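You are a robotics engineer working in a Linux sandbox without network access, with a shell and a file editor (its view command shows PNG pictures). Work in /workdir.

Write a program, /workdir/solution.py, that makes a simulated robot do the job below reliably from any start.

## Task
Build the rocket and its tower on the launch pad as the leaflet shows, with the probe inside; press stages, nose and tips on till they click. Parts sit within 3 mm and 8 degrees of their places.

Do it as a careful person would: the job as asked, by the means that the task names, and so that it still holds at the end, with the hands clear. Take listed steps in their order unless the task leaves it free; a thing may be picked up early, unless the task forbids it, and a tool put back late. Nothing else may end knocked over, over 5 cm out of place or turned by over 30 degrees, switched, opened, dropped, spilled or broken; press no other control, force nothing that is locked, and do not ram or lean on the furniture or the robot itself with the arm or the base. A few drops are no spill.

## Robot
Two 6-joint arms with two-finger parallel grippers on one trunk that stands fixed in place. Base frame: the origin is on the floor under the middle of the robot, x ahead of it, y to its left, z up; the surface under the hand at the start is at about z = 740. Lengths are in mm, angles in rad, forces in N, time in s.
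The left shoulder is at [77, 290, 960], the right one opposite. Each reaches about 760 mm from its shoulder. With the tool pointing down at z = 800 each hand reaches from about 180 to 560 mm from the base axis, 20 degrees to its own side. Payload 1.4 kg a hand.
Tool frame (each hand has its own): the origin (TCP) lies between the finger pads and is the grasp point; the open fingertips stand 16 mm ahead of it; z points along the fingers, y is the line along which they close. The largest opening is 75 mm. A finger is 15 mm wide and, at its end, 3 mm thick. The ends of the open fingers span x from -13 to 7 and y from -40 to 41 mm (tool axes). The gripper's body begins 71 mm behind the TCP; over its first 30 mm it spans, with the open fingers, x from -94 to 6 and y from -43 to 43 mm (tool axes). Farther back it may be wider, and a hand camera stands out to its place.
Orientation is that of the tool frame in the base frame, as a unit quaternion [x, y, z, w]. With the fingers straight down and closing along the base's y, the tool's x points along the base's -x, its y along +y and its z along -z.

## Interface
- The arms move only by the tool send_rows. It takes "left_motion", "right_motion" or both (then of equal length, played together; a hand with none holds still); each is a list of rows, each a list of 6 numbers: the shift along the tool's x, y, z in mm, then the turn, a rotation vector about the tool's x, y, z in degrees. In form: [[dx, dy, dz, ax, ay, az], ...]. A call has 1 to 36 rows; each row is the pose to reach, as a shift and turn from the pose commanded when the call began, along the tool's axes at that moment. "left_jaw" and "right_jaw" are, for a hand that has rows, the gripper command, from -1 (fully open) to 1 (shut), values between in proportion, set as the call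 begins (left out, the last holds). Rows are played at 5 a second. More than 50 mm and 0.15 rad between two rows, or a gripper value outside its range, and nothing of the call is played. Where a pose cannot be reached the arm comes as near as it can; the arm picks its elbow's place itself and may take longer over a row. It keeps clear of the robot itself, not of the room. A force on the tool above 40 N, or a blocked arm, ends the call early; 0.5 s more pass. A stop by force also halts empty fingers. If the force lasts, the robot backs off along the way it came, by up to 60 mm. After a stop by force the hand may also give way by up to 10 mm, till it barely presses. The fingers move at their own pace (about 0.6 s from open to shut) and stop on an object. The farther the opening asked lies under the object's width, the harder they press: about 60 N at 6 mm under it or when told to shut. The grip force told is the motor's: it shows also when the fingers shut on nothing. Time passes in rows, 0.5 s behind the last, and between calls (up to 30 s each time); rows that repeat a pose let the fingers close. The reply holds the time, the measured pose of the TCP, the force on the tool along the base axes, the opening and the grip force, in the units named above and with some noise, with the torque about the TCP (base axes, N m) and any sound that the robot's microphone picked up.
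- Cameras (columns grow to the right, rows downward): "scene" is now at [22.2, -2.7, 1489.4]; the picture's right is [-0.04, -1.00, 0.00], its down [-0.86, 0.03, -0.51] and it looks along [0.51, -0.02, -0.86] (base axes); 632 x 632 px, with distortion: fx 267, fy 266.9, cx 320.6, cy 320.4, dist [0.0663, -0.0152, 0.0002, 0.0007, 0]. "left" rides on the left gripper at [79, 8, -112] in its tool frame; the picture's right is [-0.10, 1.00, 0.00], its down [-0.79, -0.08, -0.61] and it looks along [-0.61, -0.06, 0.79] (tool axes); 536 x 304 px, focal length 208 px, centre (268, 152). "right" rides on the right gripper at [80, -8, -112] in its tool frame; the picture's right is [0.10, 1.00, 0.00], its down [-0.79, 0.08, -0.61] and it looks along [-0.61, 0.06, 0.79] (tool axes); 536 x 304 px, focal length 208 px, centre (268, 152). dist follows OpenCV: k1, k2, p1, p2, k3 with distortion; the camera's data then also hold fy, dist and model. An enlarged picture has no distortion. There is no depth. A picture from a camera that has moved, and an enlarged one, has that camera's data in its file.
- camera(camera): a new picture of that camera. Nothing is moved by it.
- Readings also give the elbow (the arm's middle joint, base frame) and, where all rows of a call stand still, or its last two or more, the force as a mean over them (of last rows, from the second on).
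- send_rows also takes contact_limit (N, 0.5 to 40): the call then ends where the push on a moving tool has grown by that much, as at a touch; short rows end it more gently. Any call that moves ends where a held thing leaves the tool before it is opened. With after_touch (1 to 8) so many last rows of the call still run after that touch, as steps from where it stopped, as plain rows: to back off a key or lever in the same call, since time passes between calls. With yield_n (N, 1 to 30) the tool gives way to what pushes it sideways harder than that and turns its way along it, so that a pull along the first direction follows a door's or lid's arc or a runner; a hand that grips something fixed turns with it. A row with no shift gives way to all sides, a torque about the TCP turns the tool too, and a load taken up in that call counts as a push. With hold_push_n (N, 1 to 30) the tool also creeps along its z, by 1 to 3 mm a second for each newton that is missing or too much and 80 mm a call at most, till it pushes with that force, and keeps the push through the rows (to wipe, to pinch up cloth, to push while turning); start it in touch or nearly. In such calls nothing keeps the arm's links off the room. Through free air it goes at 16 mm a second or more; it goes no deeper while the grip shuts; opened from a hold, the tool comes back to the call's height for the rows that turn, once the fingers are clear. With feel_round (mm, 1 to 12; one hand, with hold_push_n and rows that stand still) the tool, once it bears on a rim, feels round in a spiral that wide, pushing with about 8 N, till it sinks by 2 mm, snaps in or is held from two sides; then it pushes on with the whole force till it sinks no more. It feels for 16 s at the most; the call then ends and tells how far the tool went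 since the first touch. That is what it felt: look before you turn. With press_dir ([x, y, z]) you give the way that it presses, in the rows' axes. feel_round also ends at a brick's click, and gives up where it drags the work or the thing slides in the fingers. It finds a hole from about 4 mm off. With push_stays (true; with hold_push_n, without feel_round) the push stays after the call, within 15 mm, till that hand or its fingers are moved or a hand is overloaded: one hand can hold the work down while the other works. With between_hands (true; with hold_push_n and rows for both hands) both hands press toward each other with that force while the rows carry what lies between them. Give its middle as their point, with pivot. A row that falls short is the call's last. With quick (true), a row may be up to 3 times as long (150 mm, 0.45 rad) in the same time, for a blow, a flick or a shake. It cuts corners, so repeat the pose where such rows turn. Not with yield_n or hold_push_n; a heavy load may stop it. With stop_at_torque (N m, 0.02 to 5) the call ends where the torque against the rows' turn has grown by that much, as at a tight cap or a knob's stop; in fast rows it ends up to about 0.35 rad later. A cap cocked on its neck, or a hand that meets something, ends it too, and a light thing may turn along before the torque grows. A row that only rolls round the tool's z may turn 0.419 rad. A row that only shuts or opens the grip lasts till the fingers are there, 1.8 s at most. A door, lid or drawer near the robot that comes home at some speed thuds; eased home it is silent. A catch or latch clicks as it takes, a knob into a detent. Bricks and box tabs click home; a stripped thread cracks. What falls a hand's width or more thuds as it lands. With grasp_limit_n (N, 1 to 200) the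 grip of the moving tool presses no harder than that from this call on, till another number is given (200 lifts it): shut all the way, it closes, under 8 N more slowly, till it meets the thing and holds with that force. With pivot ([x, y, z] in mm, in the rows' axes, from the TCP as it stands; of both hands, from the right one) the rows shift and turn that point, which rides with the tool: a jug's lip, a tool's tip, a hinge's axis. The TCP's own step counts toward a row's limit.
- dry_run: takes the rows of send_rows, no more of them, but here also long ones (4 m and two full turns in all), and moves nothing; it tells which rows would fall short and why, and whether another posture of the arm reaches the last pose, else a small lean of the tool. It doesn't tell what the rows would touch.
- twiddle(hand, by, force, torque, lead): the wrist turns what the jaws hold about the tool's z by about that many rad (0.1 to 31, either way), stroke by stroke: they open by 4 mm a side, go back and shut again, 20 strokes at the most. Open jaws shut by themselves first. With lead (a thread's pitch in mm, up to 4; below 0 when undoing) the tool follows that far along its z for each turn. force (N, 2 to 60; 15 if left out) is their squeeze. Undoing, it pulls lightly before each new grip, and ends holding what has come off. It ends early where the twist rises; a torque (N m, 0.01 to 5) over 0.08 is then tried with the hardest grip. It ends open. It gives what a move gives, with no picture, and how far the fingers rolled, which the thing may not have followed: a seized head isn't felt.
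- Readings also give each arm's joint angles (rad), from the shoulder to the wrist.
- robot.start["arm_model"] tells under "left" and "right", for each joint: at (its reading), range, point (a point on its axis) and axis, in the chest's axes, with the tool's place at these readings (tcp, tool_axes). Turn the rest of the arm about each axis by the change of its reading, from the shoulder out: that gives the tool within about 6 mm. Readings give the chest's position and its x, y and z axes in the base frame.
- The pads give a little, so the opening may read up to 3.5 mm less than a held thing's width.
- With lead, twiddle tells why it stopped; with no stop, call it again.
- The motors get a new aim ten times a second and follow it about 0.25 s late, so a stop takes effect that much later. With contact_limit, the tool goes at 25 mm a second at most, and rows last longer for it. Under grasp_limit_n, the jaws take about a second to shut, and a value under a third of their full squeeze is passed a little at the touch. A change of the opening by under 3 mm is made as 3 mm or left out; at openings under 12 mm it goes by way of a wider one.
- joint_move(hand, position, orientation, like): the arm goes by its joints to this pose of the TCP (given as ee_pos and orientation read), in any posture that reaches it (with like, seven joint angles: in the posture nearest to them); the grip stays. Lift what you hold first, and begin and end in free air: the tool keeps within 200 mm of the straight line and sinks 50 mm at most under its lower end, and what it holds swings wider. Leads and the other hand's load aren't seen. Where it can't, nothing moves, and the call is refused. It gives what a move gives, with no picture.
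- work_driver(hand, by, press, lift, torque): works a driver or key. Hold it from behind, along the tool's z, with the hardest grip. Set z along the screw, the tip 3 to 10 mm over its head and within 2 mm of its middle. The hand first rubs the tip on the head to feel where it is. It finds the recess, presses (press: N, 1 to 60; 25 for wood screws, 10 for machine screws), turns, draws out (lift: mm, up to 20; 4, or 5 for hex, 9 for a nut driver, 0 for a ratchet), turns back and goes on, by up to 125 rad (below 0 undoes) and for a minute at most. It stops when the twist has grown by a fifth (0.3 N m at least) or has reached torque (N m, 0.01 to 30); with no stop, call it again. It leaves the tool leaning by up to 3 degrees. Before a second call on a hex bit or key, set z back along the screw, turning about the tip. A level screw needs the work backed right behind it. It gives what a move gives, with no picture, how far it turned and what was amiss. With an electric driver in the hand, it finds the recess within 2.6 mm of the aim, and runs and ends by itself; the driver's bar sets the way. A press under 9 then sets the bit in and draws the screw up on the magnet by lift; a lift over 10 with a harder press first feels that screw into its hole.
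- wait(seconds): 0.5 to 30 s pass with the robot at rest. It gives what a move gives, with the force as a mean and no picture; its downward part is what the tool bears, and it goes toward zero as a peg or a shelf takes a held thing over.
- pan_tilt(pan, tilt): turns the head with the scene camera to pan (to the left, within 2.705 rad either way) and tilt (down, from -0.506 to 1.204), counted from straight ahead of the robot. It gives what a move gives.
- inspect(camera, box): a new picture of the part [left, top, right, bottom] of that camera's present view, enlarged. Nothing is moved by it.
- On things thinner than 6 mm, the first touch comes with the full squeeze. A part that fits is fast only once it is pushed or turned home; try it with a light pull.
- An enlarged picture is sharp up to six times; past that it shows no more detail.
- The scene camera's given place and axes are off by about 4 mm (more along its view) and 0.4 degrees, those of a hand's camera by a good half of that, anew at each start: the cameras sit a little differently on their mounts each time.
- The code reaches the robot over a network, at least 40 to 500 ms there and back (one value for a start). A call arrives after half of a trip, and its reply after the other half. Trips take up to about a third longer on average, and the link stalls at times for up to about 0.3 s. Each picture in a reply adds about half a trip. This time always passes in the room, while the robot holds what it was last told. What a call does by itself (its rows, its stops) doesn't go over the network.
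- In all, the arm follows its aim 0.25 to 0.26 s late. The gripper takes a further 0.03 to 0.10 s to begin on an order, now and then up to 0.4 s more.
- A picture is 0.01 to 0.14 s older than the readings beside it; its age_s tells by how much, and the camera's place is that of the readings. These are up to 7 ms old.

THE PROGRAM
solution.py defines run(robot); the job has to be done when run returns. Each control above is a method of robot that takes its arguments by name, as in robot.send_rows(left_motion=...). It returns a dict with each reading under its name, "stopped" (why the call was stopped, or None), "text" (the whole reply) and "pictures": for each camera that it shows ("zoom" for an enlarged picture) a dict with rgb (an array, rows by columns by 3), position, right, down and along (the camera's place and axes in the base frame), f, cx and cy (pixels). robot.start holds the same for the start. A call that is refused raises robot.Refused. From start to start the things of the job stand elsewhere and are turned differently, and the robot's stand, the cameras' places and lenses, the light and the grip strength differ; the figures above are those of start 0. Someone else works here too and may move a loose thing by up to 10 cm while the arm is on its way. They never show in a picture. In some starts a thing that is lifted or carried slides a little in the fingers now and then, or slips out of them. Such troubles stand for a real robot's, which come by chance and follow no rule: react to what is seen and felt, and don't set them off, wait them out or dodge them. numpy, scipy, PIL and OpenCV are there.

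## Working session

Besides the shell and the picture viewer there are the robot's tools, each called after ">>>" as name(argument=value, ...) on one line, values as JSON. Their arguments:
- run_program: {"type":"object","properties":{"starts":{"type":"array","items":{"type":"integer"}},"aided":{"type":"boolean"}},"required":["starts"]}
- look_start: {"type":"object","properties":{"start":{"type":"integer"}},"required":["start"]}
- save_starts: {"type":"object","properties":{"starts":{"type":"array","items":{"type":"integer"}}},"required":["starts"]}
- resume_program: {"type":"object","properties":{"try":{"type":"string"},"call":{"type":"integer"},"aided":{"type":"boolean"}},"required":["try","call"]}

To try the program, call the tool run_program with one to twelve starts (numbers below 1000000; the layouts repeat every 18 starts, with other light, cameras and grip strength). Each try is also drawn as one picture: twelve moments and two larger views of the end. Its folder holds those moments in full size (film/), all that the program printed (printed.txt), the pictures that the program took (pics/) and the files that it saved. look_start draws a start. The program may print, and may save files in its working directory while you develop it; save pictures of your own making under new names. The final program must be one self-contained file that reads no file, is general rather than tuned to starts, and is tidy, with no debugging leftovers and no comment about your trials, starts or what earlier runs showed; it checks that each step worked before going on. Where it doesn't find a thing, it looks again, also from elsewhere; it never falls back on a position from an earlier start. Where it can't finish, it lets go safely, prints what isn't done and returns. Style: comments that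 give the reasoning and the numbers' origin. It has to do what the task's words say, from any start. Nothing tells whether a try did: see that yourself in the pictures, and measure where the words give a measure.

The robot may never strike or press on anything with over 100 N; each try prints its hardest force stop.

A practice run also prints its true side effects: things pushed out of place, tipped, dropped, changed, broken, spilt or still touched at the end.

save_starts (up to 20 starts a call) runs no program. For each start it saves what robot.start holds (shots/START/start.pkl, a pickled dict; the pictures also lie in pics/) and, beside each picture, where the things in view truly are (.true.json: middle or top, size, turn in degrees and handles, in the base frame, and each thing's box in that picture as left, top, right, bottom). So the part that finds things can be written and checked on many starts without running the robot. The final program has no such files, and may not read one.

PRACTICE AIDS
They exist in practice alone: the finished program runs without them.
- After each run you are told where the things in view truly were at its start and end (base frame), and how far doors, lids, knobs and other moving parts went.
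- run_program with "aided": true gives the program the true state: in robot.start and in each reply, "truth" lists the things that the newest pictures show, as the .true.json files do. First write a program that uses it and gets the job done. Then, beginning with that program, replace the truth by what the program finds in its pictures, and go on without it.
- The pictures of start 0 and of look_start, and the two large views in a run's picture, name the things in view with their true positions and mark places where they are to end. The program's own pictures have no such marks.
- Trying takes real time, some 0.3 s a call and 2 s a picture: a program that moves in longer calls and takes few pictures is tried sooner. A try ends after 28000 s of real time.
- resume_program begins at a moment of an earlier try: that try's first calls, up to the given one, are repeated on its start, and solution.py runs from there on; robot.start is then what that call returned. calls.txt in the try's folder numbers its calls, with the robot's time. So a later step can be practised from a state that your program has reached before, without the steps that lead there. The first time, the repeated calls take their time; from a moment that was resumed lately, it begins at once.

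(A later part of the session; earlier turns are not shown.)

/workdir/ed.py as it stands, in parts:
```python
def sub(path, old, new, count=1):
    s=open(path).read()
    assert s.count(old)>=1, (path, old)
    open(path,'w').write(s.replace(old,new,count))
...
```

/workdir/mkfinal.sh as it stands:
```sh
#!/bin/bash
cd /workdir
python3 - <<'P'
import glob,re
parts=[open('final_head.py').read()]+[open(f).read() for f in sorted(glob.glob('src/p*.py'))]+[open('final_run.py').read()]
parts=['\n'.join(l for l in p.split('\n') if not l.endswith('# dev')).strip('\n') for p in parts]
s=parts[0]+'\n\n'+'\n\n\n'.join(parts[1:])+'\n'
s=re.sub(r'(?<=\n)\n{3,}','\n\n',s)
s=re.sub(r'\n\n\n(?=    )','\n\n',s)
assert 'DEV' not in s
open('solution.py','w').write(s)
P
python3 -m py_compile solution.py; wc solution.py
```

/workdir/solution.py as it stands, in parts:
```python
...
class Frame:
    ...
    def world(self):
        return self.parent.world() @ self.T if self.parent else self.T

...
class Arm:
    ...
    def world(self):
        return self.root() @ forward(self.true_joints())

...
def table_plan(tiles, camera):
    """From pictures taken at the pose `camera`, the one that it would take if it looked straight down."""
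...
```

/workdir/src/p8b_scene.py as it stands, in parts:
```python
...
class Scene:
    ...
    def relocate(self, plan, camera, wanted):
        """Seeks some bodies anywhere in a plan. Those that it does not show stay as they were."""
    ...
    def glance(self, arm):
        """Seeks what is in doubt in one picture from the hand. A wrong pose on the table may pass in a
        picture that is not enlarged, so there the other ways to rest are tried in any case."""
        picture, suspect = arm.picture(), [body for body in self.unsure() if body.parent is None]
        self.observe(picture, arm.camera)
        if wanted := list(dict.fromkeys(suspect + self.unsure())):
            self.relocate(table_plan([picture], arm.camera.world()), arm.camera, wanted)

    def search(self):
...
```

```bash
cd /workdir; cat src/p6_arm.py; cat final_head.py final_run.py body.py
```

```text
# ---------------------------------------------------------------------------
# An arm: where its tool truly is, and how to bring it somewhere against the joints' friction
# ---------------------------------------------------------------------------

STIFFNESS = np.array([80, 80, 80, 20, 10, 10.0])            # N m/rad: torque told over the joint's lag
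FRICTION = np.array([0.55, 0.5, 1.0, 0.75, 0.72, 0.68]) * DEG   # lead that keeps an unloaded joint moving
FRICTION_PER_LOAD = np.array([0, 0.09, 0, 0.4, 0, 0]) * DEG     # more of it for each N m
STEP_SCATTER = np.array([0.12, 0.25, 0.3, 0.18, 0.1, 0.11]) * DEG   # a joint sticks and slips by this much
GIVE = np.array([0, 0.04, 0.03, 0.45, 0.5, 0]) * DEG        # the link behind a motor sags so much a N m
PLAY = np.array([0.16, 0.04, 0.01, 0.02, 0.06, 0.06]) * DEG     # and trails it by so much when driven
DRIFT = np.array([0.1, 0.06, 0.06, 0.12, 0.1, 0.1]) * DEG   # what these leave unexplained
# An aim that lies 120 to 150 mm beyond the tool for 0.4 s counts as a blocked arm; 70 mm give about 12 N.
SAFE_LEAD, LASTING_LEAD = 100.0, 70.0
JOINT_SETS = np.array(list(itertools.product((0.0, 1.0), repeat=6)))


def friction(q):
    return FRICTION + FRICTION_PER_LOAD * np.abs(gravity_torques(q))


def shortfall(q):
    """As the elbow nears straight, the hand truly stays behind its reading, toward the shoulder. This gives
    the way (..., 3) and the share of that, which falls to a third with each 11 degrees of bend."""
    places = joint_frames(q)[..., :3, 3]
    bend = np.abs(q[..., 2:3] + np.arctan2(LINKS[2, 0], LINKS[2, 2]))
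    return unit(places[..., 1, :] - places[..., 3, :]) * np.exp(-bend / (11 * DEG))


class Setback(Exception):
    """Something is not as expected: the table has to be looked at again before the next try."""


class Mishap(Setback):
    """A setback that says nothing against the way that was chosen."""


class Arm:
    """In the filter it has its shortfall, and four errors a joint: zero, give, play and a drift that fades with travel."""

    def __init__(self, robot, belief, name):
        self.robot, self.belief, self.name = robot, belief, name
        self.side = 1 if name == 'left' else -1
        self.base = shift(60, 300 * self.side, 960)
        self.shoulder = Frame(belief, None, self.base, spread((0.3, 0.7, 0.1), 3.5))
        self.errors = np.array([np.zeros(6), GIVE, PLAY, np.zeros(6)])
        self.short = 8.0
        self.slot = belief.enrol(self, 25)
        belief.reset(self.slot, np.diag(np.r_[10, np.array([1.2, 1.2, 1.2, 2.5, 2.5, 2.5]) * DEG, 0.6 * GIVE,
                                              0.5 * PLAY, DRIFT] ** 2))
        self.stickiness = np.ones((2, 6))       # a factor on the friction, learnt for each way of turning
        self.in_step, self.calls = True, 0      # is `aim` the commanded pose? for how many calls has it been?
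        self.q = self.aim = None
        self.held = self.width = None           # the body in the hand, and the opening that goes with it
        self.sound = self.slipped = False       # is the hold fit to seat it? has it given way?
        self.clicks = 0
        self.take_readings(robot.start)
        self.view = Picture(robot.start['pictures'][name])
        self.mount = inverse(self.base @ forward(self.q)) @ self.view.given
        self.mount_samples = 1
        self.camera = Frame(belief, self, self.mount, spread(0.3, 2.0))
        self.park = np.array([1.2 * self.side, -0.15, 0.15, -0.25, 0, 0])

    # -- where it is --

    def parked(self):
        return np.abs(self.q - self.park).max() < 0.1

    def correct(self, step):
        self.short += step[0]
        self.errors += step[1:].reshape(4, 6)

    def error_terms(self, q, lead):
        return np.array([np.ones(6), gravity_torques(q), -np.clip(lead / (0.25 * DEG), -1, 1), np.ones(6)])

    def true_joints(self):
        return self.q + (self.errors * self.error_terms(self.q, self.aim - self.q)).sum(0)

    def root(self):
        return self.shoulder.world() @ shift(*self.short * shortfall(self.q))

    def world(self):
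        return self.root() @ forward(self.true_joints())

    def world_screws(self):
        return adjoint(self.root()) @ screws(self.true_joints())

    def jacobian(self):
        J = self.shoulder.jacobian()
        J[:, self.slot] = np.c_[np.r_[0, 0, 0, shortfall(self.q)],
                                np.tile(self.world_screws(), 4) * self.error_terms(self.q, self.aim - self.q).ravel()]
        return J

    def joints_for(self, T):
        """The readings at which the tool truly has the poses T; NaN where it cannot."""
        T = inverse(self.shoulder.world()) @ T
        T[..., :3, 3] -= max(self.short, 0) * shortfall(backward(T))
        q = backward(T)
        if q.ndim == 1 and np.isfinite(q).all():
            return q - (self.errors * self.error_terms(q, 0 * q)).sum(0)
        return q - self.errors[0]

    def set_joints(self, q, read_pose):
        """The pose that is read is finer than the joints' three decimals, and refines them."""
        T = self.base @ forward(q)
        J = adjoint(inverse(T) @ self.base) @ screws(q) / spread(0.05, 0.1)[:, None]
        miss = twist_of(inverse(T) @ read_pose) / spread(0.05, 0.1)
        q = q + np.linalg.solve(J.T @ J + np.eye(6) / (0.05 * DEG) ** 2, J.T @ miss)
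        if self.q is None:
            self.aim = q
        else:
            # The first joint crosses its play within half a degree; the rest changes with the posture.
            moved = np.abs(q - self.q)
            keep = np.exp(-moved.max() / (25 * DEG) - moved / (np.array([1, 6, 6, 3, 3, 3]) * DEG))
            drift = slice(self.slot.stop - 6, self.slot.stop)
            self.errors[3] *= keep
            self.belief.P[drift] *= keep[:, None]
            self.belief.P[:, drift] *= keep
            self.belief.P[drift, drift] += np.diag((1 - keep ** 2) * DRIFT ** 2)
            short = self.slot.start
            self.belief.P[short, short] += (1 - keep[2]) * max(6 ** 2 - self.belief.P[short, short], 0)
        self.q = q

    def take_readings(self, reply):
        a = reply[self.name + '_joint angles']
        q = np.array([-self.side * a[0], a[1], a[3] - np.pi / 2, a[4] - np.pi / 2,
                      self.side * (a[5] - np.pi / 2), self.side * a[6]])
        self.set_joints(q, pose(Rotation.from_quat(reply[self.name + '_orientation']).as_matrix(),
                                reply[self.name + '_ee_pos']))
        self.opening = reply[self.name + '_gripper_width']
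        self.listen(reply)

    def listen(self, reply):
        self.clicks += any(line.startswith('heard') and ('snap' in line or 'click' in line)
                           for line in reply['text'].splitlines())
        DEV.reply(self, reply)  # dev

    def loosen(self, angle):
        """Under a push the links give by more than is reckoned with."""
        drift = slice(self.slot.stop - 6, self.slot.stop)
        self.belief.P[drift, drift] += angle ** 2 * np.eye(6)

    def picture(self, box=None):
        """A picture from the hand. Its pose is the freshest reading of the arm."""
        reply = self.robot.inspect(camera=self.name, box=box) if box else self.robot.camera(camera=self.name)
        picture = Picture(reply['pictures']['zoom' if box else self.name])
        self.listen(reply)
        self.mount_samples += 1
        seen = inverse(self.base @ forward(self.q) @ self.mount) @ picture.given
        self.mount = self.mount @ small_pose(twist_of(seen) / self.mount_samples)
        self.set_joints(self.q, picture.given @ inverse(self.mount))
        return picture

    def own_shapes(self, tool):
        """What the hand's camera sees of the robot."""
        return [(shape, tool @ shift(0, side * self.opening / 2, 0))
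                for shape, side in zip(FINGER_SHAPES, (1, -1))] + [(PALM_SHAPE, tool), (CROSSBAR_SHAPE, np.eye(4))]

    # -- moving it --

    def send(self, aims, **options):
        """Plays joint aims as rows, with more rows put in where a step is too long for one. False if it was stopped."""
        path, last = [], self.aim
        for aim in np.clip(aims, Q_MIN - [0, 0, 0.06, 0, 0, 0], Q_MAX):
            step = twist_of(inverse(forward(last)) @ forward(aim))
            n = int(max(np.linalg.norm(step[:3]) / 0.135, np.linalg.norm(step[3:]) / 45) / (3 if 'quick' in options else 1)) + 1
            path += [last + (aim - last) * (k + 1) / n for k in range(n)]
            last = aim
        for k in range(0, len(path), 36):
            rows = [twist_of(T) for T in inverse(forward(self.aim)) @ forward(path[k:k + 36])]
            DEV.extra = (self.name, self.q, self.aim, np.array(path[k:k + 36]))  # dev
            reply = self.robot.send_rows(**{self.name + '_motion': [[*map(float, r[3:]), *map(float, r[:3] / DEG)]
                                                                    for r in rows]}, **options)
            self.aim, self.calls = path[k:k + 36][-1], self.calls + 1
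            self.take_readings(reply)
            if reply['stopped'] or 'out of reach' in reply['text']:
                self.aim, self.in_step = self.q, False
                self.resync()
                if self.held and 'left the tool' in str(reply['stopped']):
                    self.slipped = True
                    raise Mishap(f'the {self.held.kind.name} has slipped out')
                return False
        return True

    def resync(self):
        """Sets the commanded pose anew, by joint_move: after a stop it is not known, and rows, which are
        all relative, let it stray by a millimetre in some hundred calls. An elbow that has come
        too near to straight is bent again by drawing the hand in."""
        q = self.q
        if q[2] < Q_MIN[2]:
            q = backward(shift(*-3 * unit(joint_frames(q)[3, :3, 3])) @ forward(q))
        T = self.base @ forward(q)
        like = [-self.side * q[0], q[1], 0, q[2] + np.pi / 2, q[3] + np.pi / 2, self.side * q[4] + np.pi / 2, self.side * q[5]]
        try:
            reply = self.robot.joint_move(hand=self.name, position=T[:3, 3].tolist(), like=[*map(float, like)],
                                          orientation=Rotation.from_matrix(T[:3, :3]).as_quat().tolist())
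        except self.robot.Refused:
            DEV.log('    !! refused joint_move')  # dev
            return
        self.aim, self.in_step, self.calls = q, True, 0
        self.take_readings(reply)

    def lead(self, q, way):
        """How far the aim has to run ahead of joints that turn this way (+1, -1 or 0)."""
        return way * friction(q) * np.where(way > 0, *self.stickiness)

    def follow(self, waypoints, step, free=True, again=True, **options):
        """Goes through joint waypoints at `step` mm a row (one number, or one a waypoint), speeding up and
        slowing down gently. Where the way is `free`, how short it falls corrects the leads."""
        points = np.vstack([self.q, np.clip(waypoints, Q_MIN, Q_MAX)])
        dense = np.vstack([np.linspace(a, b, 8, endpoint=False) for a, b in itertools.pairwise(points)] + [points[-1]])
        tools = forward(dense)
        strides = np.maximum(np.linalg.norm(np.diff(tools[:, :3, 3], axis=0), axis=1),
                             np.linalg.norm(np.diff(tools[:, :3, :3], axis=0), axis=(1, 2)) * 220) + 1e-9
        along = np.cumsum(strides) - strides / 2
        limits = np.repeat(np.broadcast_to(step, len(waypoints)), 8) ** 2.0
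        limits[[0, -1]] = np.minimum(limits[[0, -1]], [0.4 * limits[0], 16])
        # From row to row the pace changes by 7 mm at most.
        pace = np.sqrt((limits + 14 * np.abs(along - along[:, None])).min(1))
        rows = np.r_[0, np.cumsum(strides / pace)]
        times = np.linspace(0, rows[-1], int(rows[-1]) + 2)[1:]
        path = np.array([np.interp(times, rows, joint) for joint in dense.T]).T
        aims, way, reached = [], np.zeros(6), self.q
        for q, ahead in zip(path, np.vstack([path[1:], path[-1:]])):
            starts = np.abs(ahead - reached) > 0.06 * DEG
            way = np.where(starts, np.sign(ahead - reached), way)
            reached = np.where(starts, q, reached)
            aims.append(q + self.lead(q, way))
        start, goal = self.q, points[-1]
        # At rest the joints are left unloaded, but for the first one: it stays on one side of its play.
        rest = np.zeros(6)
        rest[0] = 0.25 * DEG * (way[0] or np.sign(self.aim[0] - self.q[0]))
        if not self.send(aims + [aims[-1], goal + rest], **options):
            raise Setback(f'the {self.name} arm was stopped on its way')
        astray = np.linalg.norm(twist_of(inverse(forward(goal)) @ forward(self.q)) / spread(6, 30)) > 1
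        if astray and again and self.in_step:
            return self.follow([goal], 8.0, free=False, again=False)     # a stretched arm lags, or swings too far
        if astray or not self.in_step:
            self.in_step = False
            self.resync()
            raise Setback(f'the {self.name} arm did not get where it was sent')
        if free:
            self.learn(way * (np.abs(goal - start) > 0.06 * DEG), start, goal)

    def learn(self, way, start, goal):
        """A joint that fell short needs more lead; one that did not even start, at least 0.2 degrees more."""
        short = np.clip((goal - self.q) * way, -0.5 * DEG, 0.6 * DEG)
        stuck = np.abs(self.q - start) < np.minimum(0.3 * np.abs(goal - start), 0.15 * DEG)
        more = 0.4 * np.where(stuck, np.maximum(short, 0.5 * DEG), short) / friction(goal)
        self.stickiness = np.clip(self.stickiness + more * [way > 0, way < 0], 0.4, 2.5)

    def joints_above(self, T, height):
        """The joints for the highest pose, up to `height` mm over T, that the arm reaches."""
        for h in np.arange(height, -3, -3):
            q = self.joints_for(shift(0, 0, h) @ T)
            if np.isfinite(q).all() and (q > Q_MIN).all() and (q < Q_MAX).all():
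                return q
        raise Setback(f'the {self.name} arm does not reach')

    def line_to(self, T, step=15.0, free=True):
        """Moves the tool straight to a pose, or as far toward it as the arm reaches."""
        start = self.world()
        twist = twist_of(inverse(start) @ T)
        n = int(np.linalg.norm(twist[3:]) / 8) + 1
        path = np.array([self.joints_for(start @ small_pose(twist * (k + 1) / n)) for k in range(n)])
        path = path[((path > Q_MIN - 0.03) & (path < Q_MAX + 0.03)).all(1)]
        if len(path):
            self.follow(path, step, free)

    def miss(self, T, point):
        """The turn and the shift of a point of the tool (base axes) that would bring it to T,
        and what each joint does toward them."""
        now = self.world()
        place = apply(now, point)
        turn = Rotation.from_matrix(T[:3, :3] @ now[:3, :3].T).as_rotvec()
        return np.r_[turn, apply(T, point) - place], adjoint(shift(*-place)) @ self.world_screws()

    def nudge(self, miss, J, weigh):
        """One small correction; True if none is needed. `weigh` takes a miss to multiples of what
        is allowed. Each joint that moves adds its scatter, so the best set of joints is sought."""
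        miss, J = weigh @ miss, weigh @ J
        if miss @ miss < 1:
            return True
        lever = (J * J).sum(0)
        sets = J * JOINT_SETS[:, None]
        steps = np.linalg.solve(sets.transpose(0, 2, 1) @ sets + np.diag(1e-4 * lever + 0.05 / DEG ** 2),
                                (miss @ sets)[..., None])[..., 0]
        cost = ((miss - steps @ J.T) ** 2).sum(1) + 0.5 * JOINT_SETS @ (lever * STEP_SCATTER ** 2)
        step = steps[1 + cost[1:].argmin()]
        self.follow([self.q + np.where(step == 0, 0, np.sign(step) * np.maximum(np.abs(step), 0.1 * DEG))], 15.0)
        return False

    def jaw(self, opening):
        """The option of send_rows that sets an opening (mm; 0 squeezes)."""
        return {self.name + '_jaw': float(np.clip(1 - 2 * opening / FULL_OPENING, -1, 1))}

    def grip(self, opening):
        self.send([self.aim], **self.jaw(opening))

    def push(self, q, force, point, jab=False):
        """Aims so far beyond the joints q that their springs put a pure force (N, base axes) on a point of
        the tool. It comes and goes in small steps, since the joints do not all follow equally fast.
        An arm that gets blocked after a call's last row has its aim reset without a word, and the rows that
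        should ease it would then pull. So no more than LASTING_LEAD is left standing when a call ends."""
        J = adjoint(shift(*-apply(self.world(), point)))[3:] @ self.world_screws()
        lead = J.T @ force / 1000 * (1 / STIFFNESS + GIVE)
        full, run_up, lasting = (q + lead * most / max(np.linalg.norm(J @ lead), most)
                                 for most in (1000, SAFE_LEAD, LASTING_LEAD))

        def ramp(a, b):
            return list(np.linspace(a, b, min(int(np.linalg.norm(J @ (b - a)) / 7) + 2, 15) + 1)[1:])

        if np.allclose(full, lasting):
            return self.send(ramp(self.aim, full) + [full])
        if jab:
            return self.send(ramp(self.aim, run_up) + [run_up] + [full] * 3 + ramp(full, lasting), quick=True)
        return self.send(ramp(self.aim, full) + [full] * 3 + ramp(full, lasting) + [lasting])


"""Builds the toy rocket and its tower on the launch pad, with two soft arms and three cameras.

The seats have about 0.3 mm of play, while the arms are read millimetres and degrees wrong. So nothing is
done by dead reckoning: every part has a model of its shape, whose edges are fitted to the pictures, and one
Kalman filter keeps the poses of the parts together with the errors of the arms and the cameras.

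Each step of the leaflet goes the same way: choose a hand and a grip that suit both the part's place and its
seat (with a put-down or a change of hands between them if need be), check the part from close by, grip it,
line it up over the seat, slide it in, press it till it clicks if it should, let go, and look whether it is
home. Whatever is not as expected raises a Setback; the table is then looked over and the step is tried anew.
"""


def run(robot):
    job = Job(robot)
    try:
        job.work()
    except Exception as error:      # whatever it was, the hands still have to be emptied and taken away
        print('Stopped:', repr(error))
    job.finish()
def run(robot):
    job=Job(Spy(robot))
    try:
        job.work();job.finish()
    except Exception:
        DEV.log(traceback.format_exc());raise
    DEV.log('end',DEV.clock())
```

```bash
cd /workdir; cp -r src bak/src_n; cat ed.py; cat > tmp/e.py <<'E'
from ed import *
sub('src/p8b_scene.py', """            self.relocate(table_plan([picture], arm.camera.world()), arm.camera, wanted)
""", """            with contextlib.suppress(Setback):      # the hand may be looking past the table
                self.relocate(table_plan([picture], arm.camera.world()), arm.camera, wanted)
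""")
E
PYTHONPATH=. python3 tmp/e.py; ./mkfinal.sh; head -40 solution.py; tail -12 solution.py
```

```text
def sub(path, old, new, count=1):
    s=open(path).read()
    assert s.count(old)>=1, (path, old)
    open(path,'w').write(s.replace(old,new,count))
def between(path, start, end, new):
    s=open(path).read()
    a=s.index(start);b=s.index(end,a) if end else len(s)
    open(path,'w').write(s[:a]+new+s[b:])
  2732  18445 144438 solution.py
"""Builds the toy rocket and its tower on the launch pad, with two soft arms and three cameras.

The seats have about 0.3 mm of play, while the arms are read millimetres and degrees wrong. So nothing is
done by dead reckoning: every part has a model of its shape, whose edges are fitted to the pictures, and one
Kalman filter keeps the poses of the parts together with the errors of the arms and the cameras.

Each step of the leaflet goes the same way: choose a hand and a grip that suit both the part's place and its
seat (with a put-down or a change of hands between them if need be), check the part from close by, grip it,
line it up over the seat, slide it in, press it till it clicks if it should, let go, and look whether it is
home. Whatever is not as expected raises a Setback; the table is then looked over and the step is tried anew.
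"""

import collections
import contextlib
import itertools

import cv2
import numpy as np
from scipy.spatial import ConvexHull
from scipy.spatial.transform import Rotation

# ---------------------------------------------------------------------------
# Poses (4 x 4 matrices, mm) and twists (turn in rad, then shift in mm)
# ---------------------------------------------------------------------------

TABLE_Z = 740.0
DEG = np.pi / 180


def pose(R=None, t=(0, 0, 0)):
    T = np.eye(4)
    if R is not None:
        T[:3, :3] = R
    T[:3, 3] = t
    return T


def shift(x, y, z):
    return pose(t=(x, y, z))

            print('All is built, but the tower is not upright.')
        else:
            print('The rocket and its tower are built.')


def run(robot):
    job = Job(robot)
    try:
        job.work()
    except Exception as error:      # whatever it was, the hands still have to be emptied and taken away
        print('Stopped:', repr(error))
    job.finish()
```

>>> run_program(starts=[112,113,114,115,116,117,118,119,120,121,122,123], aided=false)

```text
start 112: the program ran to its end; ended at 1422 s after 736 calls; force stops 0; side effects: none; picture: runs/047_start112/film.png
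truly, at the start (base frame, mm): rocket tail middle [303.0, 76.0, 774.0], turned 105.0 degrees; rocket fin middle [211.0, -80.0, 766.0], turned 8.0 degrees; rocket fin middle [217.0, -116.0, 766.0], turned 8.0 degrees; rocket fin middle [222.0, -152.0, 766.0], turned 8.0 degrees; rocket fin middle [227.0, -187.0, 766.0], turned 8.0 degrees; space probe middle [498.0, 254.0, 755.0], turned 124.0 degrees; side booster middle [301.0, -201.0, 777.0], turned 129.0 degrees; side booster middle [476.0, -265.0, 777.0], turned 67.0 degrees; side booster middle [403.0, -586.0, 777.0], turned -76.0 degrees; side booster middle [242.0, -372.0, 777.0], turned 133.0 degrees; launch tower middle [482.0, 74.0, 817.0], turned -118.0 degrees; tower arm middle [401.0, -269.0, 746.0], turned 139.0 degrees; lower tank middle [378.0, 111.0, 767.0], turned 15.0 degrees; tapered collar middle [301.0, 284.0, 755.0], turned 54.0 degrees; upper tank middle [290.0, 156.0, 759.0], turned 176.0 degrees; nose cone middle [295.0, -11.0, 758.0], turned -58.0 degrees
truly, at the end (base frame, mm): rocket tail middle [410.0, -119.0, 787.0], turned 90.0 degrees; rocket fin middle [410.0, -155.0, 791.0], turned -90.0 degrees; rocket fin middle [446.0, -119.0, 791.0], turned 0.0 degrees; rocket fin middle [410.0, -82.0, 791.0], turned 90.0 degrees; rocket fin middle [374.0, -118.0, 791.0], turned 180.0 degrees; side booster middle [377.0, -86.0, 790.0], turned 139.0 degrees; side booster middle [443.0, -152.0, 790.0], turned 24.0 degrees; side booster middle [444.0, -86.0, 790.0], turned 8.0 degrees; side booster middle [377.0, -152.0, 790.0], turned -60.0 degrees; launch tower middle [410.0, -29.0, 830.0], turned 180.0 degrees; tower arm middle [409.0, -57.0, 898.0], turned -90.0 degrees; lower tank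 middle [410.0, -119.0, 840.0], turned 47.0 degrees; tapered collar middle [410.0, -119.0, 874.0], turned 67.0 degrees; upper tank middle [410.0, -119.0, 899.0], turned -171.0 degrees; nose cone middle [410.0, -119.0, 939.0], turned 79.0 degrees; booster tip middle [444.0, -86.0, 833.0], turned 14.0 degrees
Setback: the nose has slipped out
Setback: the nose is not in the hand
The rocket and its tower are built.

start 113: the program ran to its end; ended at 1393 s after 796 calls; force stops 0; side effects: none; picture: runs/047_start113/film.png
truly, at the start (base frame, mm): rocket tail middle [683.0, -109.0, 774.0], turned 178.0 degrees; rocket fin middle [381.0, -34.0, 766.0], turned 0.0 degrees; rocket fin middle [381.0, -70.0, 766.0], turned 0.0 degrees; rocket fin middle [381.0, -106.0, 766.0], turned 0.0 degrees; rocket fin middle [381.0, -142.0, 766.0], turned 0.0 degrees; space probe middle [452.0, 137.0, 755.0], turned -102.0 degrees; side booster middle [430.0, -370.0, 777.0], turned -134.0 degrees; side booster middle [411.0, -434.0, 777.0], turned 132.0 degrees; side booster middle [647.0, -247.0, 777.0], turned -112.0 degrees; launch tower middle [631.0, 95.0, 817.0], turned -73.0 degrees; tower arm middle [495.0, -320.0, 746.0], turned -7.0 degrees; lower tank middle [568.0, 262.0, 767.0], turned 72.0 degrees; tapered collar middle [555.0, 60.0, 755.0], turned 1.0 degrees; upper tank middle [458.0, 57.0, 759.0], turned 10.0 degrees; nose cone middle [398.0, 223.0, 758.0], turned -156.0 degrees; booster tip middle [409.0, -253.0, 754.0], turned -68.0 degrees
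truly, at the end (base frame, mm): rocket tail middle [560.0, -119.0, 787.0], turned 180.0 degrees; rocket fin middle [560.0, -83.0, 791.0], turned 90.0 degrees; rocket fin middle [560.0, -155.0, 791.0], turned -90.0 degrees; rocket fin middle [524.0, -119.0, 791.0], turned 180.0 degrees; side booster middle [594.0, -86.0, 790.0], turned -58.0 degrees; side booster middle [594.0, -152.0, 790.0], turned 139.0 degrees; side booster middle [527.0, -152.0, 790.0], turned 25.0 degrees; side booster middle [527.0, -86.0, 790.0], turned -134.0 degrees; launch tower middle [560.0, -29.0, 830.0], turned -90.0 degrees; tower arm middle [560.0, -56.0, 898.0], turned -90.0 degrees; lower tank middle [560.0, -119.0, 840.0], turned 42.0 degrees; tapered collar middle [560.0, -119.0, 874.0], turned 39.0 degrees; upper tank middle [560.0, -119.0, 899.0], turned -30.0 degrees; nose cone middle [560.0, -119.0, 939.0], turned 142.0 degrees; booster tip middle [594.0, -152.0, 833.0], turned -2.0 degrees; booster tip middle [527.0, -86.0, 833.0], turned 107.0 degrees
Setback: the collar has slipped out
Setback: the collar is not in the hand
Setback: the tower arm is not between the fingers
The rocket and its tower are built.

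start 114: the program ran to its end; ended at 325 s after 188 calls; force stops 0; side effects: none; picture: runs/047_start114/film.png
truly, at the start (base frame, mm): rocket tail middle [433.0, 404.0, 774.0], turned 124.0 degrees; rocket fin middle [347.0, 230.0, 766.0], turned -3.0 degrees; rocket fin middle [345.0, 195.0, 766.0], turned -3.0 degrees; rocket fin middle [343.0, 159.0, 766.0], turned -3.0 degrees; rocket fin middle [341.0, 123.0, 766.0], turned -3.0 degrees; space probe middle [547.0, 204.0, 755.0], turned 62.0 degrees; side booster middle [505.0, -444.0, 777.0], turned 55.0 degrees; side booster middle [357.0, 28.0, 777.0], turned 1.0 degrees; side booster middle [343.0, -53.0, 777.0], turned 28.0 degrees; side booster middle [418.0, -283.0, 777.0], turned -77.0 degrees; launch tower middle [665.0, 154.0, 817.0], turned -54.0 degrees; tower arm middle [536.0, -160.0, 746.0], turned -71.0 degrees; lower tank middle [648.0, 223.0, 767.0], turned 23.0 degrees; tapered collar middle [320.0, 344.0, 755.0], turned 86.0 degrees; upper tank middle [439.0, 212.0, 759.0], turned 89.0 degrees; nose cone middle [668.0, -1.0, 758.0], turned -21.0 degrees
truly, at the end (base frame, mm): rocket tail middle [510.0, 31.0, 787.0], turned 89.0 degrees; rocket fin middle [509.0, -5.0, 792.0], turned -91.0 degrees; rocket fin middle [510.0, 68.0, 791.0], turned 89.0 degrees; rocket fin middle [390.0, 121.0, 743.0], turned 86.0 degrees; rocket fin middle [546.0, 31.0, 791.0], turned 0.0 degrees; space probe middle [547.0, 204.0, 755.0], turned 62.0 degrees; side booster middle [505.0, -444.0, 777.0], turned 55.0 degrees; side booster middle [357.0, 28.0, 777.0], turned 1.0 degrees; side booster middle [343.0, -53.0, 777.0], turned 28.0 degrees; side booster middle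 [418.0, -283.0, 777.0], turned -77.0 degrees; launch tower middle [665.0, 154.0, 817.0], turned -54.0 degrees; tower arm middle [536.0, -160.0, 746.0], turned -71.0 degrees; lower tank middle [648.0, 223.0, 767.0], turned 23.0 degrees; tapered collar middle [320.0, 344.0, 755.0], turned 86.0 degrees; upper tank middle [439.0, 212.0, 759.0], turned 89.0 degrees; nose cone middle [668.0, -1.0, 758.0], turned -21.0 degrees
Setback: the fin has slipped out
Setback: the fin is not in the hand
Setback: no way is found to fit the fin
Setback: no way is found to fit the fin
Setback: no way is found to fit the fin
Setback: no way is found to fit the fin
Not done: fin, booster, booster, booster, booster, tip, tip, tip, tip, lower tank, collar, upper tank, probe, nose, tower, tower arm

start 115: the program ran to its end; ended at 1516 s after 765 calls; force stops 0; side effects: none; picture: runs/047_start115/film.png
truly, at the start (base frame, mm): rocket tail middle [307.0, 127.0, 774.0], turned -125.0 degrees; rocket fin middle [214.0, 12.0, 766.0], turned 34.0 degrees; rocket fin middle [234.0, -18.0, 766.0], turned 34.0 degrees; rocket fin middle [254.0, -48.0, 766.0], turned 34.0 degrees; rocket fin middle [273.0, -78.0, 766.0], turned 34.0 degrees; space probe middle [534.0, 118.0, 755.0], turned 82.0 degrees; side booster middle [363.0, -201.0, 777.0], turned -5.0 degrees; side booster middle [453.0, -246.0, 777.0], turned 166.0 degrees; side booster middle [206.0, -229.0, 777.0], turned 85.0 degrees; side booster middle [524.0, -148.0, 777.0], turned 32.0 degrees; launch tower middle [484.0, 162.0, 817.0], turned -116.0 degrees; tower arm middle [525.0, -350.0, 746.0], turned -115.0 degrees; lower tank middle [401.0, 115.0, 767.0], turned 74.0 degrees; tapered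 collar middle [520.0, 283.0, 755.0], turned -177.0 degrees; upper tank middle [261.0, 321.0, 759.0], turned 170.0 degrees; nose cone middle [535.0, -54.0, 758.0], turned 98.0 degrees
truly, at the end (base frame, mm): rocket tail middle [410.0, -69.0, 787.0], turned 180.0 degrees; rocket fin middle [374.0, -69.0, 791.0], turned 180.0 degrees; rocket fin middle [410.0, -105.0, 791.0], turned -90.0 degrees; rocket fin middle [411.0, -33.0, 791.0], turned 90.0 degrees; side booster middle [377.0, -36.0, 790.0], turned 14.0 degrees; side booster middle [443.0, -36.0, 790.0], turned -154.0 degrees; side booster middle [377.0, -103.0, 790.0], turned -144.0 degrees; side booster middle [443.0, -103.0, 790.0], turned -11.0 degrees; launch tower middle [410.0, 21.0, 830.0], turned 179.0 degrees; tower arm middle [409.0, -7.0, 898.0], turned -91.0 degrees; lower tank middle [410.0, -69.0, 840.0], turned 126.0 degrees; tapered collar middle [410.0, -69.0, 874.0], turned 179.0 degrees; upper tank middle [410.0, -69.0, 899.0], turned -166.0 degrees; nose cone middle [410.0, -69.0, 939.0], turned 176.0 degrees; booster tip middle [443.0, -36.0, 833.0], turned 41.0 degrees; booster tip middle [377.0, -103.0, 833.0], turned -176.0 degrees
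Setback: the upper tank is not where it was
The rocket and its tower are built.

start 116: the program ran to its end; ended at 1534 s after 827 calls; force stops 0; side effects: none; picture: runs/047_start116/film.png
truly, at the start (base frame, mm): rocket tail middle [350.0, 298.0, 774.0], turned -97.0 degrees; rocket fin middle [301.0, 18.0, 766.0], turned 13.0 degrees; rocket fin middle [309.0, -17.0, 766.0], turned 13.0 degrees; rocket fin middle [317.0, -52.0, 766.0], turned 13.0 degrees; rocket fin middle [325.0, -87.0, 766.0], turned 13.0 degrees; space probe middle [252.0, 257.0, 755.0], turned -45.0 degrees; side booster middle [336.0, -185.0, 777.0], turned -150.0 degrees; side booster middle [401.0, -259.0, 777.0], turned -175.0 degrees; side booster middle [273.0, -299.0, 777.0], turned -62.0 degrees; side booster middle [392.0, -360.0, 777.0], turned -156.0 degrees; launch tower middle [473.0, 121.0, 817.0], turned -74.0 degrees; tower arm middle [503.0, -315.0, 746.0], turned 172.0 degrees; lower tank middle [447.0, 206.0, 767.0], turned -26.0 degrees; tapered collar middle [394.0, 417.0, 755.0], turned -51.0 degrees; upper tank middle [552.0, 228.0, 759.0], turned 160.0 degrees; nose cone middle [539.0, 125.0, 758.0], turned 131.0 degrees
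truly, at the end (base frame, mm): rocket tail middle [460.0, -69.0, 787.0], turned -90.0 degrees; rocket fin middle [424.0, -69.0, 791.0], turned 180.0 degrees; rocket fin middle [459.0, -106.0, 791.0], turned -90.0 degrees; rocket fin middle [460.0, -33.0, 791.0], turned 90.0 degrees; rocket fin middle [496.0, -70.0, 791.0], turned 0.0 degrees; side booster middle [427.0, -36.0, 790.0], turned -133.0 degrees; side booster middle [494.0, -36.0, 790.0], turned 161.0 degrees; side booster middle [427.0, -102.0, 790.0], turned -99.0 degrees; side booster middle [494.0, -102.0, 790.0], turned 102.0 degrees; launch tower middle [460.0, 21.0, 830.0], turned 180.0 degrees; tower arm middle [460.0, -7.0, 898.0], turned -90.0 degrees; lower tank middle [460.0, -69.0, 840.0], turned -51.0 degrees; tapered collar middle [460.0, -69.0, 874.0], turned -64.0 degrees; upper tank middle [460.0, -69.0, 899.0], turned 116.0 degrees; nose cone middle [460.0, -69.0, 939.0], turned 174.0 degrees; booster tip middle [494.0, -102.0, 833.0], turned 88.0 degrees
Setback: the tower arm has slid in the fingers
The rocket and its tower are built.

start 117: the program ran to its end; ended at 1584 s after 766 calls; force stops 0; side effects: none; picture: runs/047_start117/film.png
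truly, at the start (base frame, mm): rocket tail middle [698.0, 159.0, 774.0], turned -31.0 degrees; rocket fin middle [381.0, 99.0, 766.0], turned 6.0 degrees; rocket fin middle [385.0, 64.0, 766.0], turned 6.0 degrees; rocket fin middle [389.0, 28.0, 766.0], turned 6.0 degrees; rocket fin middle [393.0, -8.0, 766.0], turned 6.0 degrees; space probe middle [455.0, 126.0, 755.0], turned 95.0 degrees; side booster middle [425.0, -164.0, 777.0], turned -119.0 degrees; side booster middle [429.0, -416.0, 777.0], turned 16.0 degrees; side booster middle [470.0, -320.0, 777.0], turned 97.0 degrees; side booster middle [521.0, -352.0, 777.0], turned 92.0 degrees; launch tower middle [564.0, 237.0, 817.0], turned -97.0 degrees; tower arm middle [525.0, -103.0, 746.0], turned 8.0 degrees; tapered collar middle [442.0, 388.0, 755.0], turned 33.0 degrees; upper tank middle [324.0, 170.0, 759.0], turned 5.0 degrees; nose cone middle [391.0, 250.0, 758.0], turned 163.0 degrees; booster tip middle [452.0, -102.0, 754.0], turned -121.0 degrees
truly, at the end (base frame, mm): rocket tail middle [560.0, 31.0, 787.0], turned -90.0 degrees; rocket fin middle [560.0, 67.0, 791.0], turned 90.0 degrees; rocket fin middle [524.0, 31.0, 791.0], turned -180.0 degrees; rocket fin middle [561.0, -5.0, 791.0], turned -90.0 degrees; side booster middle [593.0, -2.0, 790.0], turned -108.0 degrees; side booster middle [527.0, -2.0, 790.0], turned 68.0 degrees; side booster middle [527.0, 64.0, 790.0], turned 118.0 degrees; side booster middle [594.0, 64.0, 790.0], turned 152.0 degrees; launch tower middle [560.0, 121.0, 830.0], turned -91.0 degrees; tower arm middle [560.0, 93.0, 898.0], turned -91.0 degrees; lower tank middle [560.0, 31.0, 840.0], turned -98.0 degrees; tapered collar middle [560.0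, 31.0, 874.0], turned -15.0 degrees; upper tank middle [560.0, 31.0, 899.0], turned -73.0 degrees; nose cone middle [560.0, 31.0, 939.0], turned -169.0 degrees; booster tip middle [593.0, -2.0, 833.0], turned -111.0 degrees; booster tip middle [594.0, 64.0, 833.0], turned 60.0 degrees
The rocket and its tower are built.

start 118: the program ran to its end; ended at 1263 s after 750 calls; force stops 0; side effects: none; picture: runs/047_start118/film.png
truly, at the start (base frame, mm): rocket tail middle [424.0, 344.0, 774.0], turned 56.0 degrees; rocket fin middle [360.0, 144.0, 766.0], turned -23.0 degrees; rocket fin middle [346.0, 111.0, 766.0], turned -23.0 degrees; rocket fin middle [332.0, 78.0, 766.0], turned -23.0 degrees; rocket fin middle [317.0, 45.0, 766.0], turned -23.0 degrees; space probe middle [624.0, 170.0, 755.0], turned 123.0 degrees; side booster middle [496.0, -276.0, 777.0], turned -25.0 degrees; side booster middle [506.0, -76.0, 777.0], turned -118.0 degrees; side booster middle [577.0, -124.0, 777.0], turned 39.0 degrees; side booster middle [333.0, -120.0, 777.0], turned -86.0 degrees; launch tower middle [456.0, 200.0, 817.0], turned -109.0 degrees; tower arm middle [523.0, -187.0, 746.0], turned 175.0 degrees; lower tank middle [391.0, 257.0, 767.0], turned 150.0 degrees; tapered collar middle [377.0, 441.0, 755.0], turned -3.0 degrees; upper tank middle [576.0, 283.0, 759.0], turned -108.0 degrees; nose cone middle [530.0, 407.0, 758.0], turned -121.0 degrees
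truly, at the end (base frame, mm): rocket tail middle [510.0, 31.0, 787.0], turned 1.0 degrees; rocket fin middle [474.0, 30.0, 791.0], turned -179.0 degrees; rocket fin middle [547.0, 31.0, 791.0], turned 1.0 degrees; rocket fin middle [510.0, 67.0, 791.0], turned 91.0 degrees; rocket fin middle [510.0, -6.0, 791.0], turned -89.0 degrees; side booster middle [477.0, -2.0, 790.0], turned 14.0 degrees; side booster middle [477.0, 64.0, 790.0], turned -108.0 degrees; side booster middle [544.0, 64.0, 790.0], turned 59.0 degrees; side booster middle [544.0, -2.0, 790.0], turned -64.0 degrees; launch tower middle [510.0, 121.0, 830.0], turned -90.0 degrees; tower arm middle [510.0, 94.0, 898.0], turned -90.0 degrees; lower tank middle [510.0, 31.0, 840.0], turned -156.0 degrees; tapered collar middle [510.0, 31.0, 874.0], turned 53.0 degrees; upper tank middle [510.0, 31.0, 899.0], turned -100.0 degrees; nose cone middle [510.0, 31.0, 939.0], turned -140.0 degrees; booster tip middle [477.0, 64.0, 833.0], turned -177.0 degrees
The rocket and its tower are built.

start 119: the program ran to its end; ended at 1051 s after 624 calls; force stops 0; side effects: none; picture: runs/047_start119/film.png
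truly, at the start (base frame, mm): rocket tail middle [341.0, 137.0, 774.0], turned -121.0 degrees; rocket fin middle [361.0, -20.0, 766.0], turned 14.0 degrees; rocket fin middle [370.0, -55.0, 766.0], turned 14.0 degrees; rocket fin middle [379.0, -90.0, 766.0], turned 14.0 degrees; rocket fin middle [388.0, -125.0, 766.0], turned 14.0 degrees; space probe middle [626.0, 148.0, 755.0], turned 153.0 degrees; side booster middle [471.0, -394.0, 777.0], turned -119.0 degrees; side booster middle [359.0, -316.0, 777.0], turned -101.0 degrees; side booster middle [679.0, 21.0, 777.0], turned 73.0 degrees; side booster middle [550.0, -323.0, 777.0], turned 125.0 degrees; launch tower middle [656.0, 204.0, 817.0], turned -111.0 degrees; tower arm middle [632.0, -181.0, 746.0], turned -66.0 degrees; lower tank middle [521.0, 370.0, 767.0], turned 17.0 degrees; tapered collar middle [464.0, 137.0, 755.0], turned -81.0 degrees; upper tank middle [462.0, 282.0, 759.0], turned -66.0 degrees; nose cone middle [651.0, 301.0, 758.0], turned -35.0 degrees
truly, at the end (base frame, mm): rocket tail middle [560.0, -19.0, 787.0], turned 180.0 degrees; rocket fin middle [560.0, 17.0, 792.0], turned 90.0 degrees; rocket fin middle [524.0, -19.0, 791.0], turned 180.0 degrees; rocket fin middle [560.0, -56.0, 791.0], turned -90.0 degrees; space probe middle [626.0, 148.0, 755.0], turned 153.0 degrees; side booster middle [593.0, -52.0, 790.0], turned -142.0 degrees; side booster middle [527.0, 14.0, 790.0], turned -43.0 degrees; side booster middle [527.0, -52.0, 790.0], turned 63.0 degrees; side booster middle [594.0, 14.0, 790.0], turned -173.0 degrees; launch tower middle [656.0, 204.0, 817.0], turned -111.0 degrees; tower arm middle [632.0, -181.0, 746.0], turned -66.0 degrees; lower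 tank middle [560.0, -19.0, 840.0], turned -3.0 degrees; tapered collar middle [503.0, 81.0, 768.0], turned -79.0 degrees; upper tank middle [462.0, 282.0, 759.0], turned -66.0 degrees; nose cone middle [651.0, 301.0, 758.0], turned -35.0 degrees; booster tip middle [594.0, 14.0, 833.0], turned 149.0 degrees
Setback: the collar has slipped out
Setback: the collar is not in the hand
Setback: no way is found to fit the collar
Setback: no way is found to fit the collar
Setback: no way is found to fit the collar
Setback: no way is found to fit the collar
Not done: collar, upper tank, probe, nose, tower, tower arm

start 120: the program ran to its end; ended at 1640 s after 880 calls; force stops 0; side effects: none; picture: runs/047_start120/film.png
truly, at the start (base frame, mm): rocket tail middle [637.0, 117.0, 774.0], turned 80.0 degrees; rocket fin middle [348.0, 7.0, 766.0], turned 6.0 degrees; rocket fin middle [352.0, -29.0, 766.0], turned 6.0 degrees; rocket fin middle [355.0, -65.0, 766.0], turned 6.0 degrees; rocket fin middle [359.0, -100.0, 766.0], turned 6.0 degrees; space probe middle [409.0, 367.0, 755.0], turned 20.0 degrees; side booster middle [346.0, -160.0, 777.0], turned 129.0 degrees; side booster middle [503.0, -166.0, 777.0], turned -40.0 degrees; side booster middle [531.0, -348.0, 777.0], turned -43.0 degrees; side booster middle [589.0, -137.0, 777.0], turned 147.0 degrees; launch tower middle [524.0, 153.0, 817.0], turned -126.0 degrees; tower arm middle [521.0, -466.0, 746.0], turned -176.0 degrees; lower tank middle [354.0, 122.0, 767.0], turned 65.0 degrees; tapered collar middle [402.0, 232.0, 755.0], turned 18.0 degrees; upper tank middle [339.0, 370.0, 759.0], turned -114.0 degrees; nose cone middle [560.0, 381.0, 758.0], turned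 -117.0 degrees
truly, at the end (base frame, mm): rocket tail middle [510.0, -19.0, 787.0], turned 180.0 degrees; rocket fin middle [474.0, -19.0, 791.0], turned 180.0 degrees; rocket fin middle [511.0, 17.0, 791.0], turned 90.0 degrees; rocket fin middle [510.0, -55.0, 791.0], turned -90.0 degrees; side booster middle [544.0, -52.0, 790.0], turned 148.0 degrees; side booster middle [477.0, 14.0, 790.0], turned -75.0 degrees; side booster middle [544.0, 14.0, 790.0], turned 5.0 degrees; side booster middle [477.0, -52.0, 790.0], turned 166.0 degrees; launch tower middle [510.0, 71.0, 830.0], turned -90.0 degrees; tower arm middle [510.0, 43.0, 898.0], turned -90.0 degrees; lower tank middle [510.0, -19.0, 840.0], turned 16.0 degrees; tapered collar middle [510.0, -19.0, 874.0], turned -63.0 degrees; upper tank middle [510.0, -19.0, 899.0], turned -74.0 degrees; nose cone middle [510.0, -19.0, 939.0], turned -154.0 degrees; booster tip middle [477.0, 14.0, 833.0], turned -133.0 degrees; booster tip middle [544.0, -52.0, 833.0], turned -71.0 degrees
Setback: the tail has slipped out
Setback: the tail is not in the hand
Setback: the fin has slipped out
Setback: the fin is not in the hand
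The rocket and its tower are built.

start 121: the program ran to its end; ended at 1736 s after 992 calls; force stops 0; side effects: none; picture: runs/047_start121/film.png
truly, at the start (base frame, mm): rocket tail middle [570.0, 344.0, 774.0], turned -101.0 degrees; rocket fin middle [436.0, 158.0, 766.0], turned -1.0 degrees; rocket fin middle [435.0, 122.0, 766.0], turned -1.0 degrees; rocket fin middle [434.0, 86.0, 766.0], turned -1.0 degrees; rocket fin middle [433.0, 50.0, 766.0], turned -1.0 degrees; space probe middle [384.0, 263.0, 755.0], turned -5.0 degrees; side booster middle [506.0, 210.0, 777.0], turned -43.0 degrees; side booster middle [402.0, -1.0, 777.0], turned -103.0 degrees; side booster middle [579.0, -209.0, 777.0], turned 98.0 degrees; side booster middle [690.0, -45.0, 777.0], turned -73.0 degrees; launch tower middle [687.0, 201.0, 817.0], turned -68.0 degrees; tower arm middle [612.0, -86.0, 746.0], turned 174.0 degrees; lower tank middle [415.0, 467.0, 767.0], turned 87.0 degrees; tapered collar middle [332.0, 366.0, 755.0], turned -138.0 degrees; upper tank middle [489.0, 288.0, 759.0], turned -42.0 degrees; nose cone middle [690.0, 340.0, 758.0], turned 83.0 degrees
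truly, at the end (base frame, mm): rocket tail middle [561.0, 31.0, 787.0], turned 180.0 degrees; rocket fin middle [560.0, -6.0, 791.0], turned -90.0 degrees; rocket fin middle [561.0, 67.0, 791.0], turned 90.0 degrees; rocket fin middle [524.0, 31.0, 791.0], turned 180.0 degrees; side booster middle [593.0, -2.0, 790.0], turned -84.0 degrees; side booster middle [594.0, 64.0, 790.0], turned -30.0 degrees; side booster middle [527.0, 64.0, 790.0], turned 88.0 degrees; side booster middle [527.0, -2.0, 790.0], turned -74.0 degrees; launch tower middle [560.0, 121.0, 830.0], turned -91.0 degrees; tower arm middle [560.0, 93.0, 898.0], turned -91.0 degrees; lower tank middle [561.0, 31.0, 840.0], turned 41.0 degrees; tapered collar middle [561.0, 31.0, 874.0], turned 111.0 degrees; upper tank middle [561.0, 31.0, 899.0], turned -63.0 degrees; nose cone middle [561.0, 31.0, 939.0], turned -99.0 degrees; booster tip middle [593.0, -2.0, 833.0], turned -47.0 degrees; booster tip middle [527.0, -2.0, 833.0], turned 85.0 degrees
Setback: the tip is not where it was
Setback: the tower arm has slipped out
Setback: the tower arm is not in the hand
The rocket and its tower are built.

start 122: the program ran to its end; ended at 1316 s after 767 calls; force stops 0; side effects: none; picture: runs/047_start122/film.png
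truly, at the start (base frame, mm): rocket tail middle [386.0, 240.0, 774.0], turned 155.0 degrees; rocket fin middle [347.0, 121.0, 766.0], turned -5.0 degrees; rocket fin middle [344.0, 85.0, 766.0], turned -5.0 degrees; rocket fin middle [341.0, 49.0, 766.0], turned -5.0 degrees; rocket fin middle [338.0, 13.0, 766.0], turned -5.0 degrees; space probe middle [303.0, 319.0, 755.0], turned -147.0 degrees; side booster middle [362.0, -260.0, 777.0], turned -122.0 degrees; side booster middle [658.0, -42.0, 777.0], turned -34.0 degrees; side booster middle [653.0, -248.0, 777.0], turned 180.0 degrees; side booster middle [350.0, -63.0, 777.0], turned 170.0 degrees; launch tower middle [463.0, 241.0, 817.0], turned -78.0 degrees; tower arm middle [643.0, -120.0, 746.0], turned 8.0 degrees; lower tank middle [338.0, 476.0, 767.0], turned -2.0 degrees; tapered collar middle [575.0, 325.0, 755.0], turned 167.0 degrees; upper tank middle [676.0, 74.0, 759.0], turned 180.0 degrees; nose cone middle [431.0, 470.0, 758.0], turned 42.0 degrees
truly, at the end (base frame, mm): rocket tail middle [511.0, 31.0, 787.0], turned 90.0 degrees; rocket fin middle [474.0, 31.0, 791.0], turned 180.0 degrees; rocket fin middle [511.0, 67.0, 791.0], turned 90.0 degrees; rocket fin middle [547.0, 31.0, 791.0], turned 0.0 degrees; rocket fin middle [510.0, -6.0, 791.0], turned -90.0 degrees; side booster middle [544.0, -2.0, 790.0], turned -101.0 degrees; side booster middle [477.0, -2.0, 790.0], turned -15.0 degrees; side booster middle [477.0, 64.0, 790.0], turned 159.0 degrees; side booster middle [544.0, 64.0, 790.0], turned -108.0 degrees; launch tower middle [510.0, 121.0, 830.0], turned -91.0 degrees; tower arm middle [509.0, 93.0, 898.0], turned -91.0 degrees; lower tank middle [511.0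, 31.0, 840.0], turned 31.0 degrees; tapered collar middle [511.0, 31.0, 874.0], turned 173.0 degrees; upper tank middle [511.0, 31.0, 899.0], turned -155.0 degrees; nose cone middle [511.0, 31.0, 939.0], turned -162.0 degrees; booster tip middle [477.0, -2.0, 833.0], turned 90.0 degrees
The rocket and its tower are built.

start 123: the program ran to its end; ended at 1494 s after 826 calls; force stops 1, the hardest at 40 N; side effects: none; picture: runs/047_start123/film.png
truly, at the start (base frame, mm): rocket tail middle [390.0, 144.0, 774.0], turned -4.0 degrees; rocket fin middle [441.0, -7.0, 766.0], turned -2.0 degrees; rocket fin middle [440.0, -43.0, 766.0], turned -2.0 degrees; rocket fin middle [439.0, -79.0, 766.0], turned -2.0 degrees; rocket fin middle [438.0, -115.0, 766.0], turned -2.0 degrees; space probe middle [416.0, 59.0, 755.0], turned 138.0 degrees; side booster middle [621.0, -240.0, 777.0], turned -101.0 degrees; side booster middle [333.0, -45.0, 777.0], turned 148.0 degrees; side booster middle [583.0, -133.0, 777.0], turned -39.0 degrees; side booster middle [555.0, -246.0, 777.0], turned -108.0 degrees; launch tower middle [522.0, 131.0, 817.0], turned -105.0 degrees; tower arm middle [383.0, -267.0, 746.0], turned -89.0 degrees; lower tank middle [486.0, 377.0, 767.0], turned 113.0 degrees; tapered collar middle [651.0, 310.0, 755.0], turned 143.0 degrees; upper tank middle [720.0, 227.0, 759.0], turned 65.0 degrees; nose cone middle [421.0, 239.0, 758.0], turned -170.0 degrees
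truly, at the end (base frame, mm): rocket tail middle [560.0, -19.0, 787.0], turned 0.0 degrees; rocket fin middle [560.0, 17.0, 791.0], turned 90.0 degrees; rocket fin middle [524.0, -20.0, 791.0], turned -180.0 degrees; rocket fin middle [560.0, -55.0, 791.0], turned -90.0 degrees; side booster middle [527.0, -52.0, 790.0], turned -61.0 degrees; side booster middle [594.0, -52.0, 790.0], turned 169.0 degrees; side booster middle [594.0, 14.0, 790.0], turned -17.0 degrees; side booster middle [527.0, 14.0, 790.0], turned -130.0 degrees; launch tower middle [560.0, 71.0, 830.0], turned -91.0 degrees; tower arm middle [559.0, 43.0, 898.0], turned -91.0 degrees; lower tank middle [560.0, -19.0, 840.0], turned 97.0 degrees; tapered collar middle [560.0, -19.0, 874.0], turned 138.0 degrees; upper tank middle [560.0, -19.0, 899.0], turned 79.0 degrees; nose cone middle [560.0, -19.0, 939.0], turned 164.0 degrees; booster tip middle [527.0, -52.0, 833.0], turned 104.0 degrees; booster tip middle [594.0, 14.0, 833.0], turned 50.0 degrees
The rocket and its tower are built.
```

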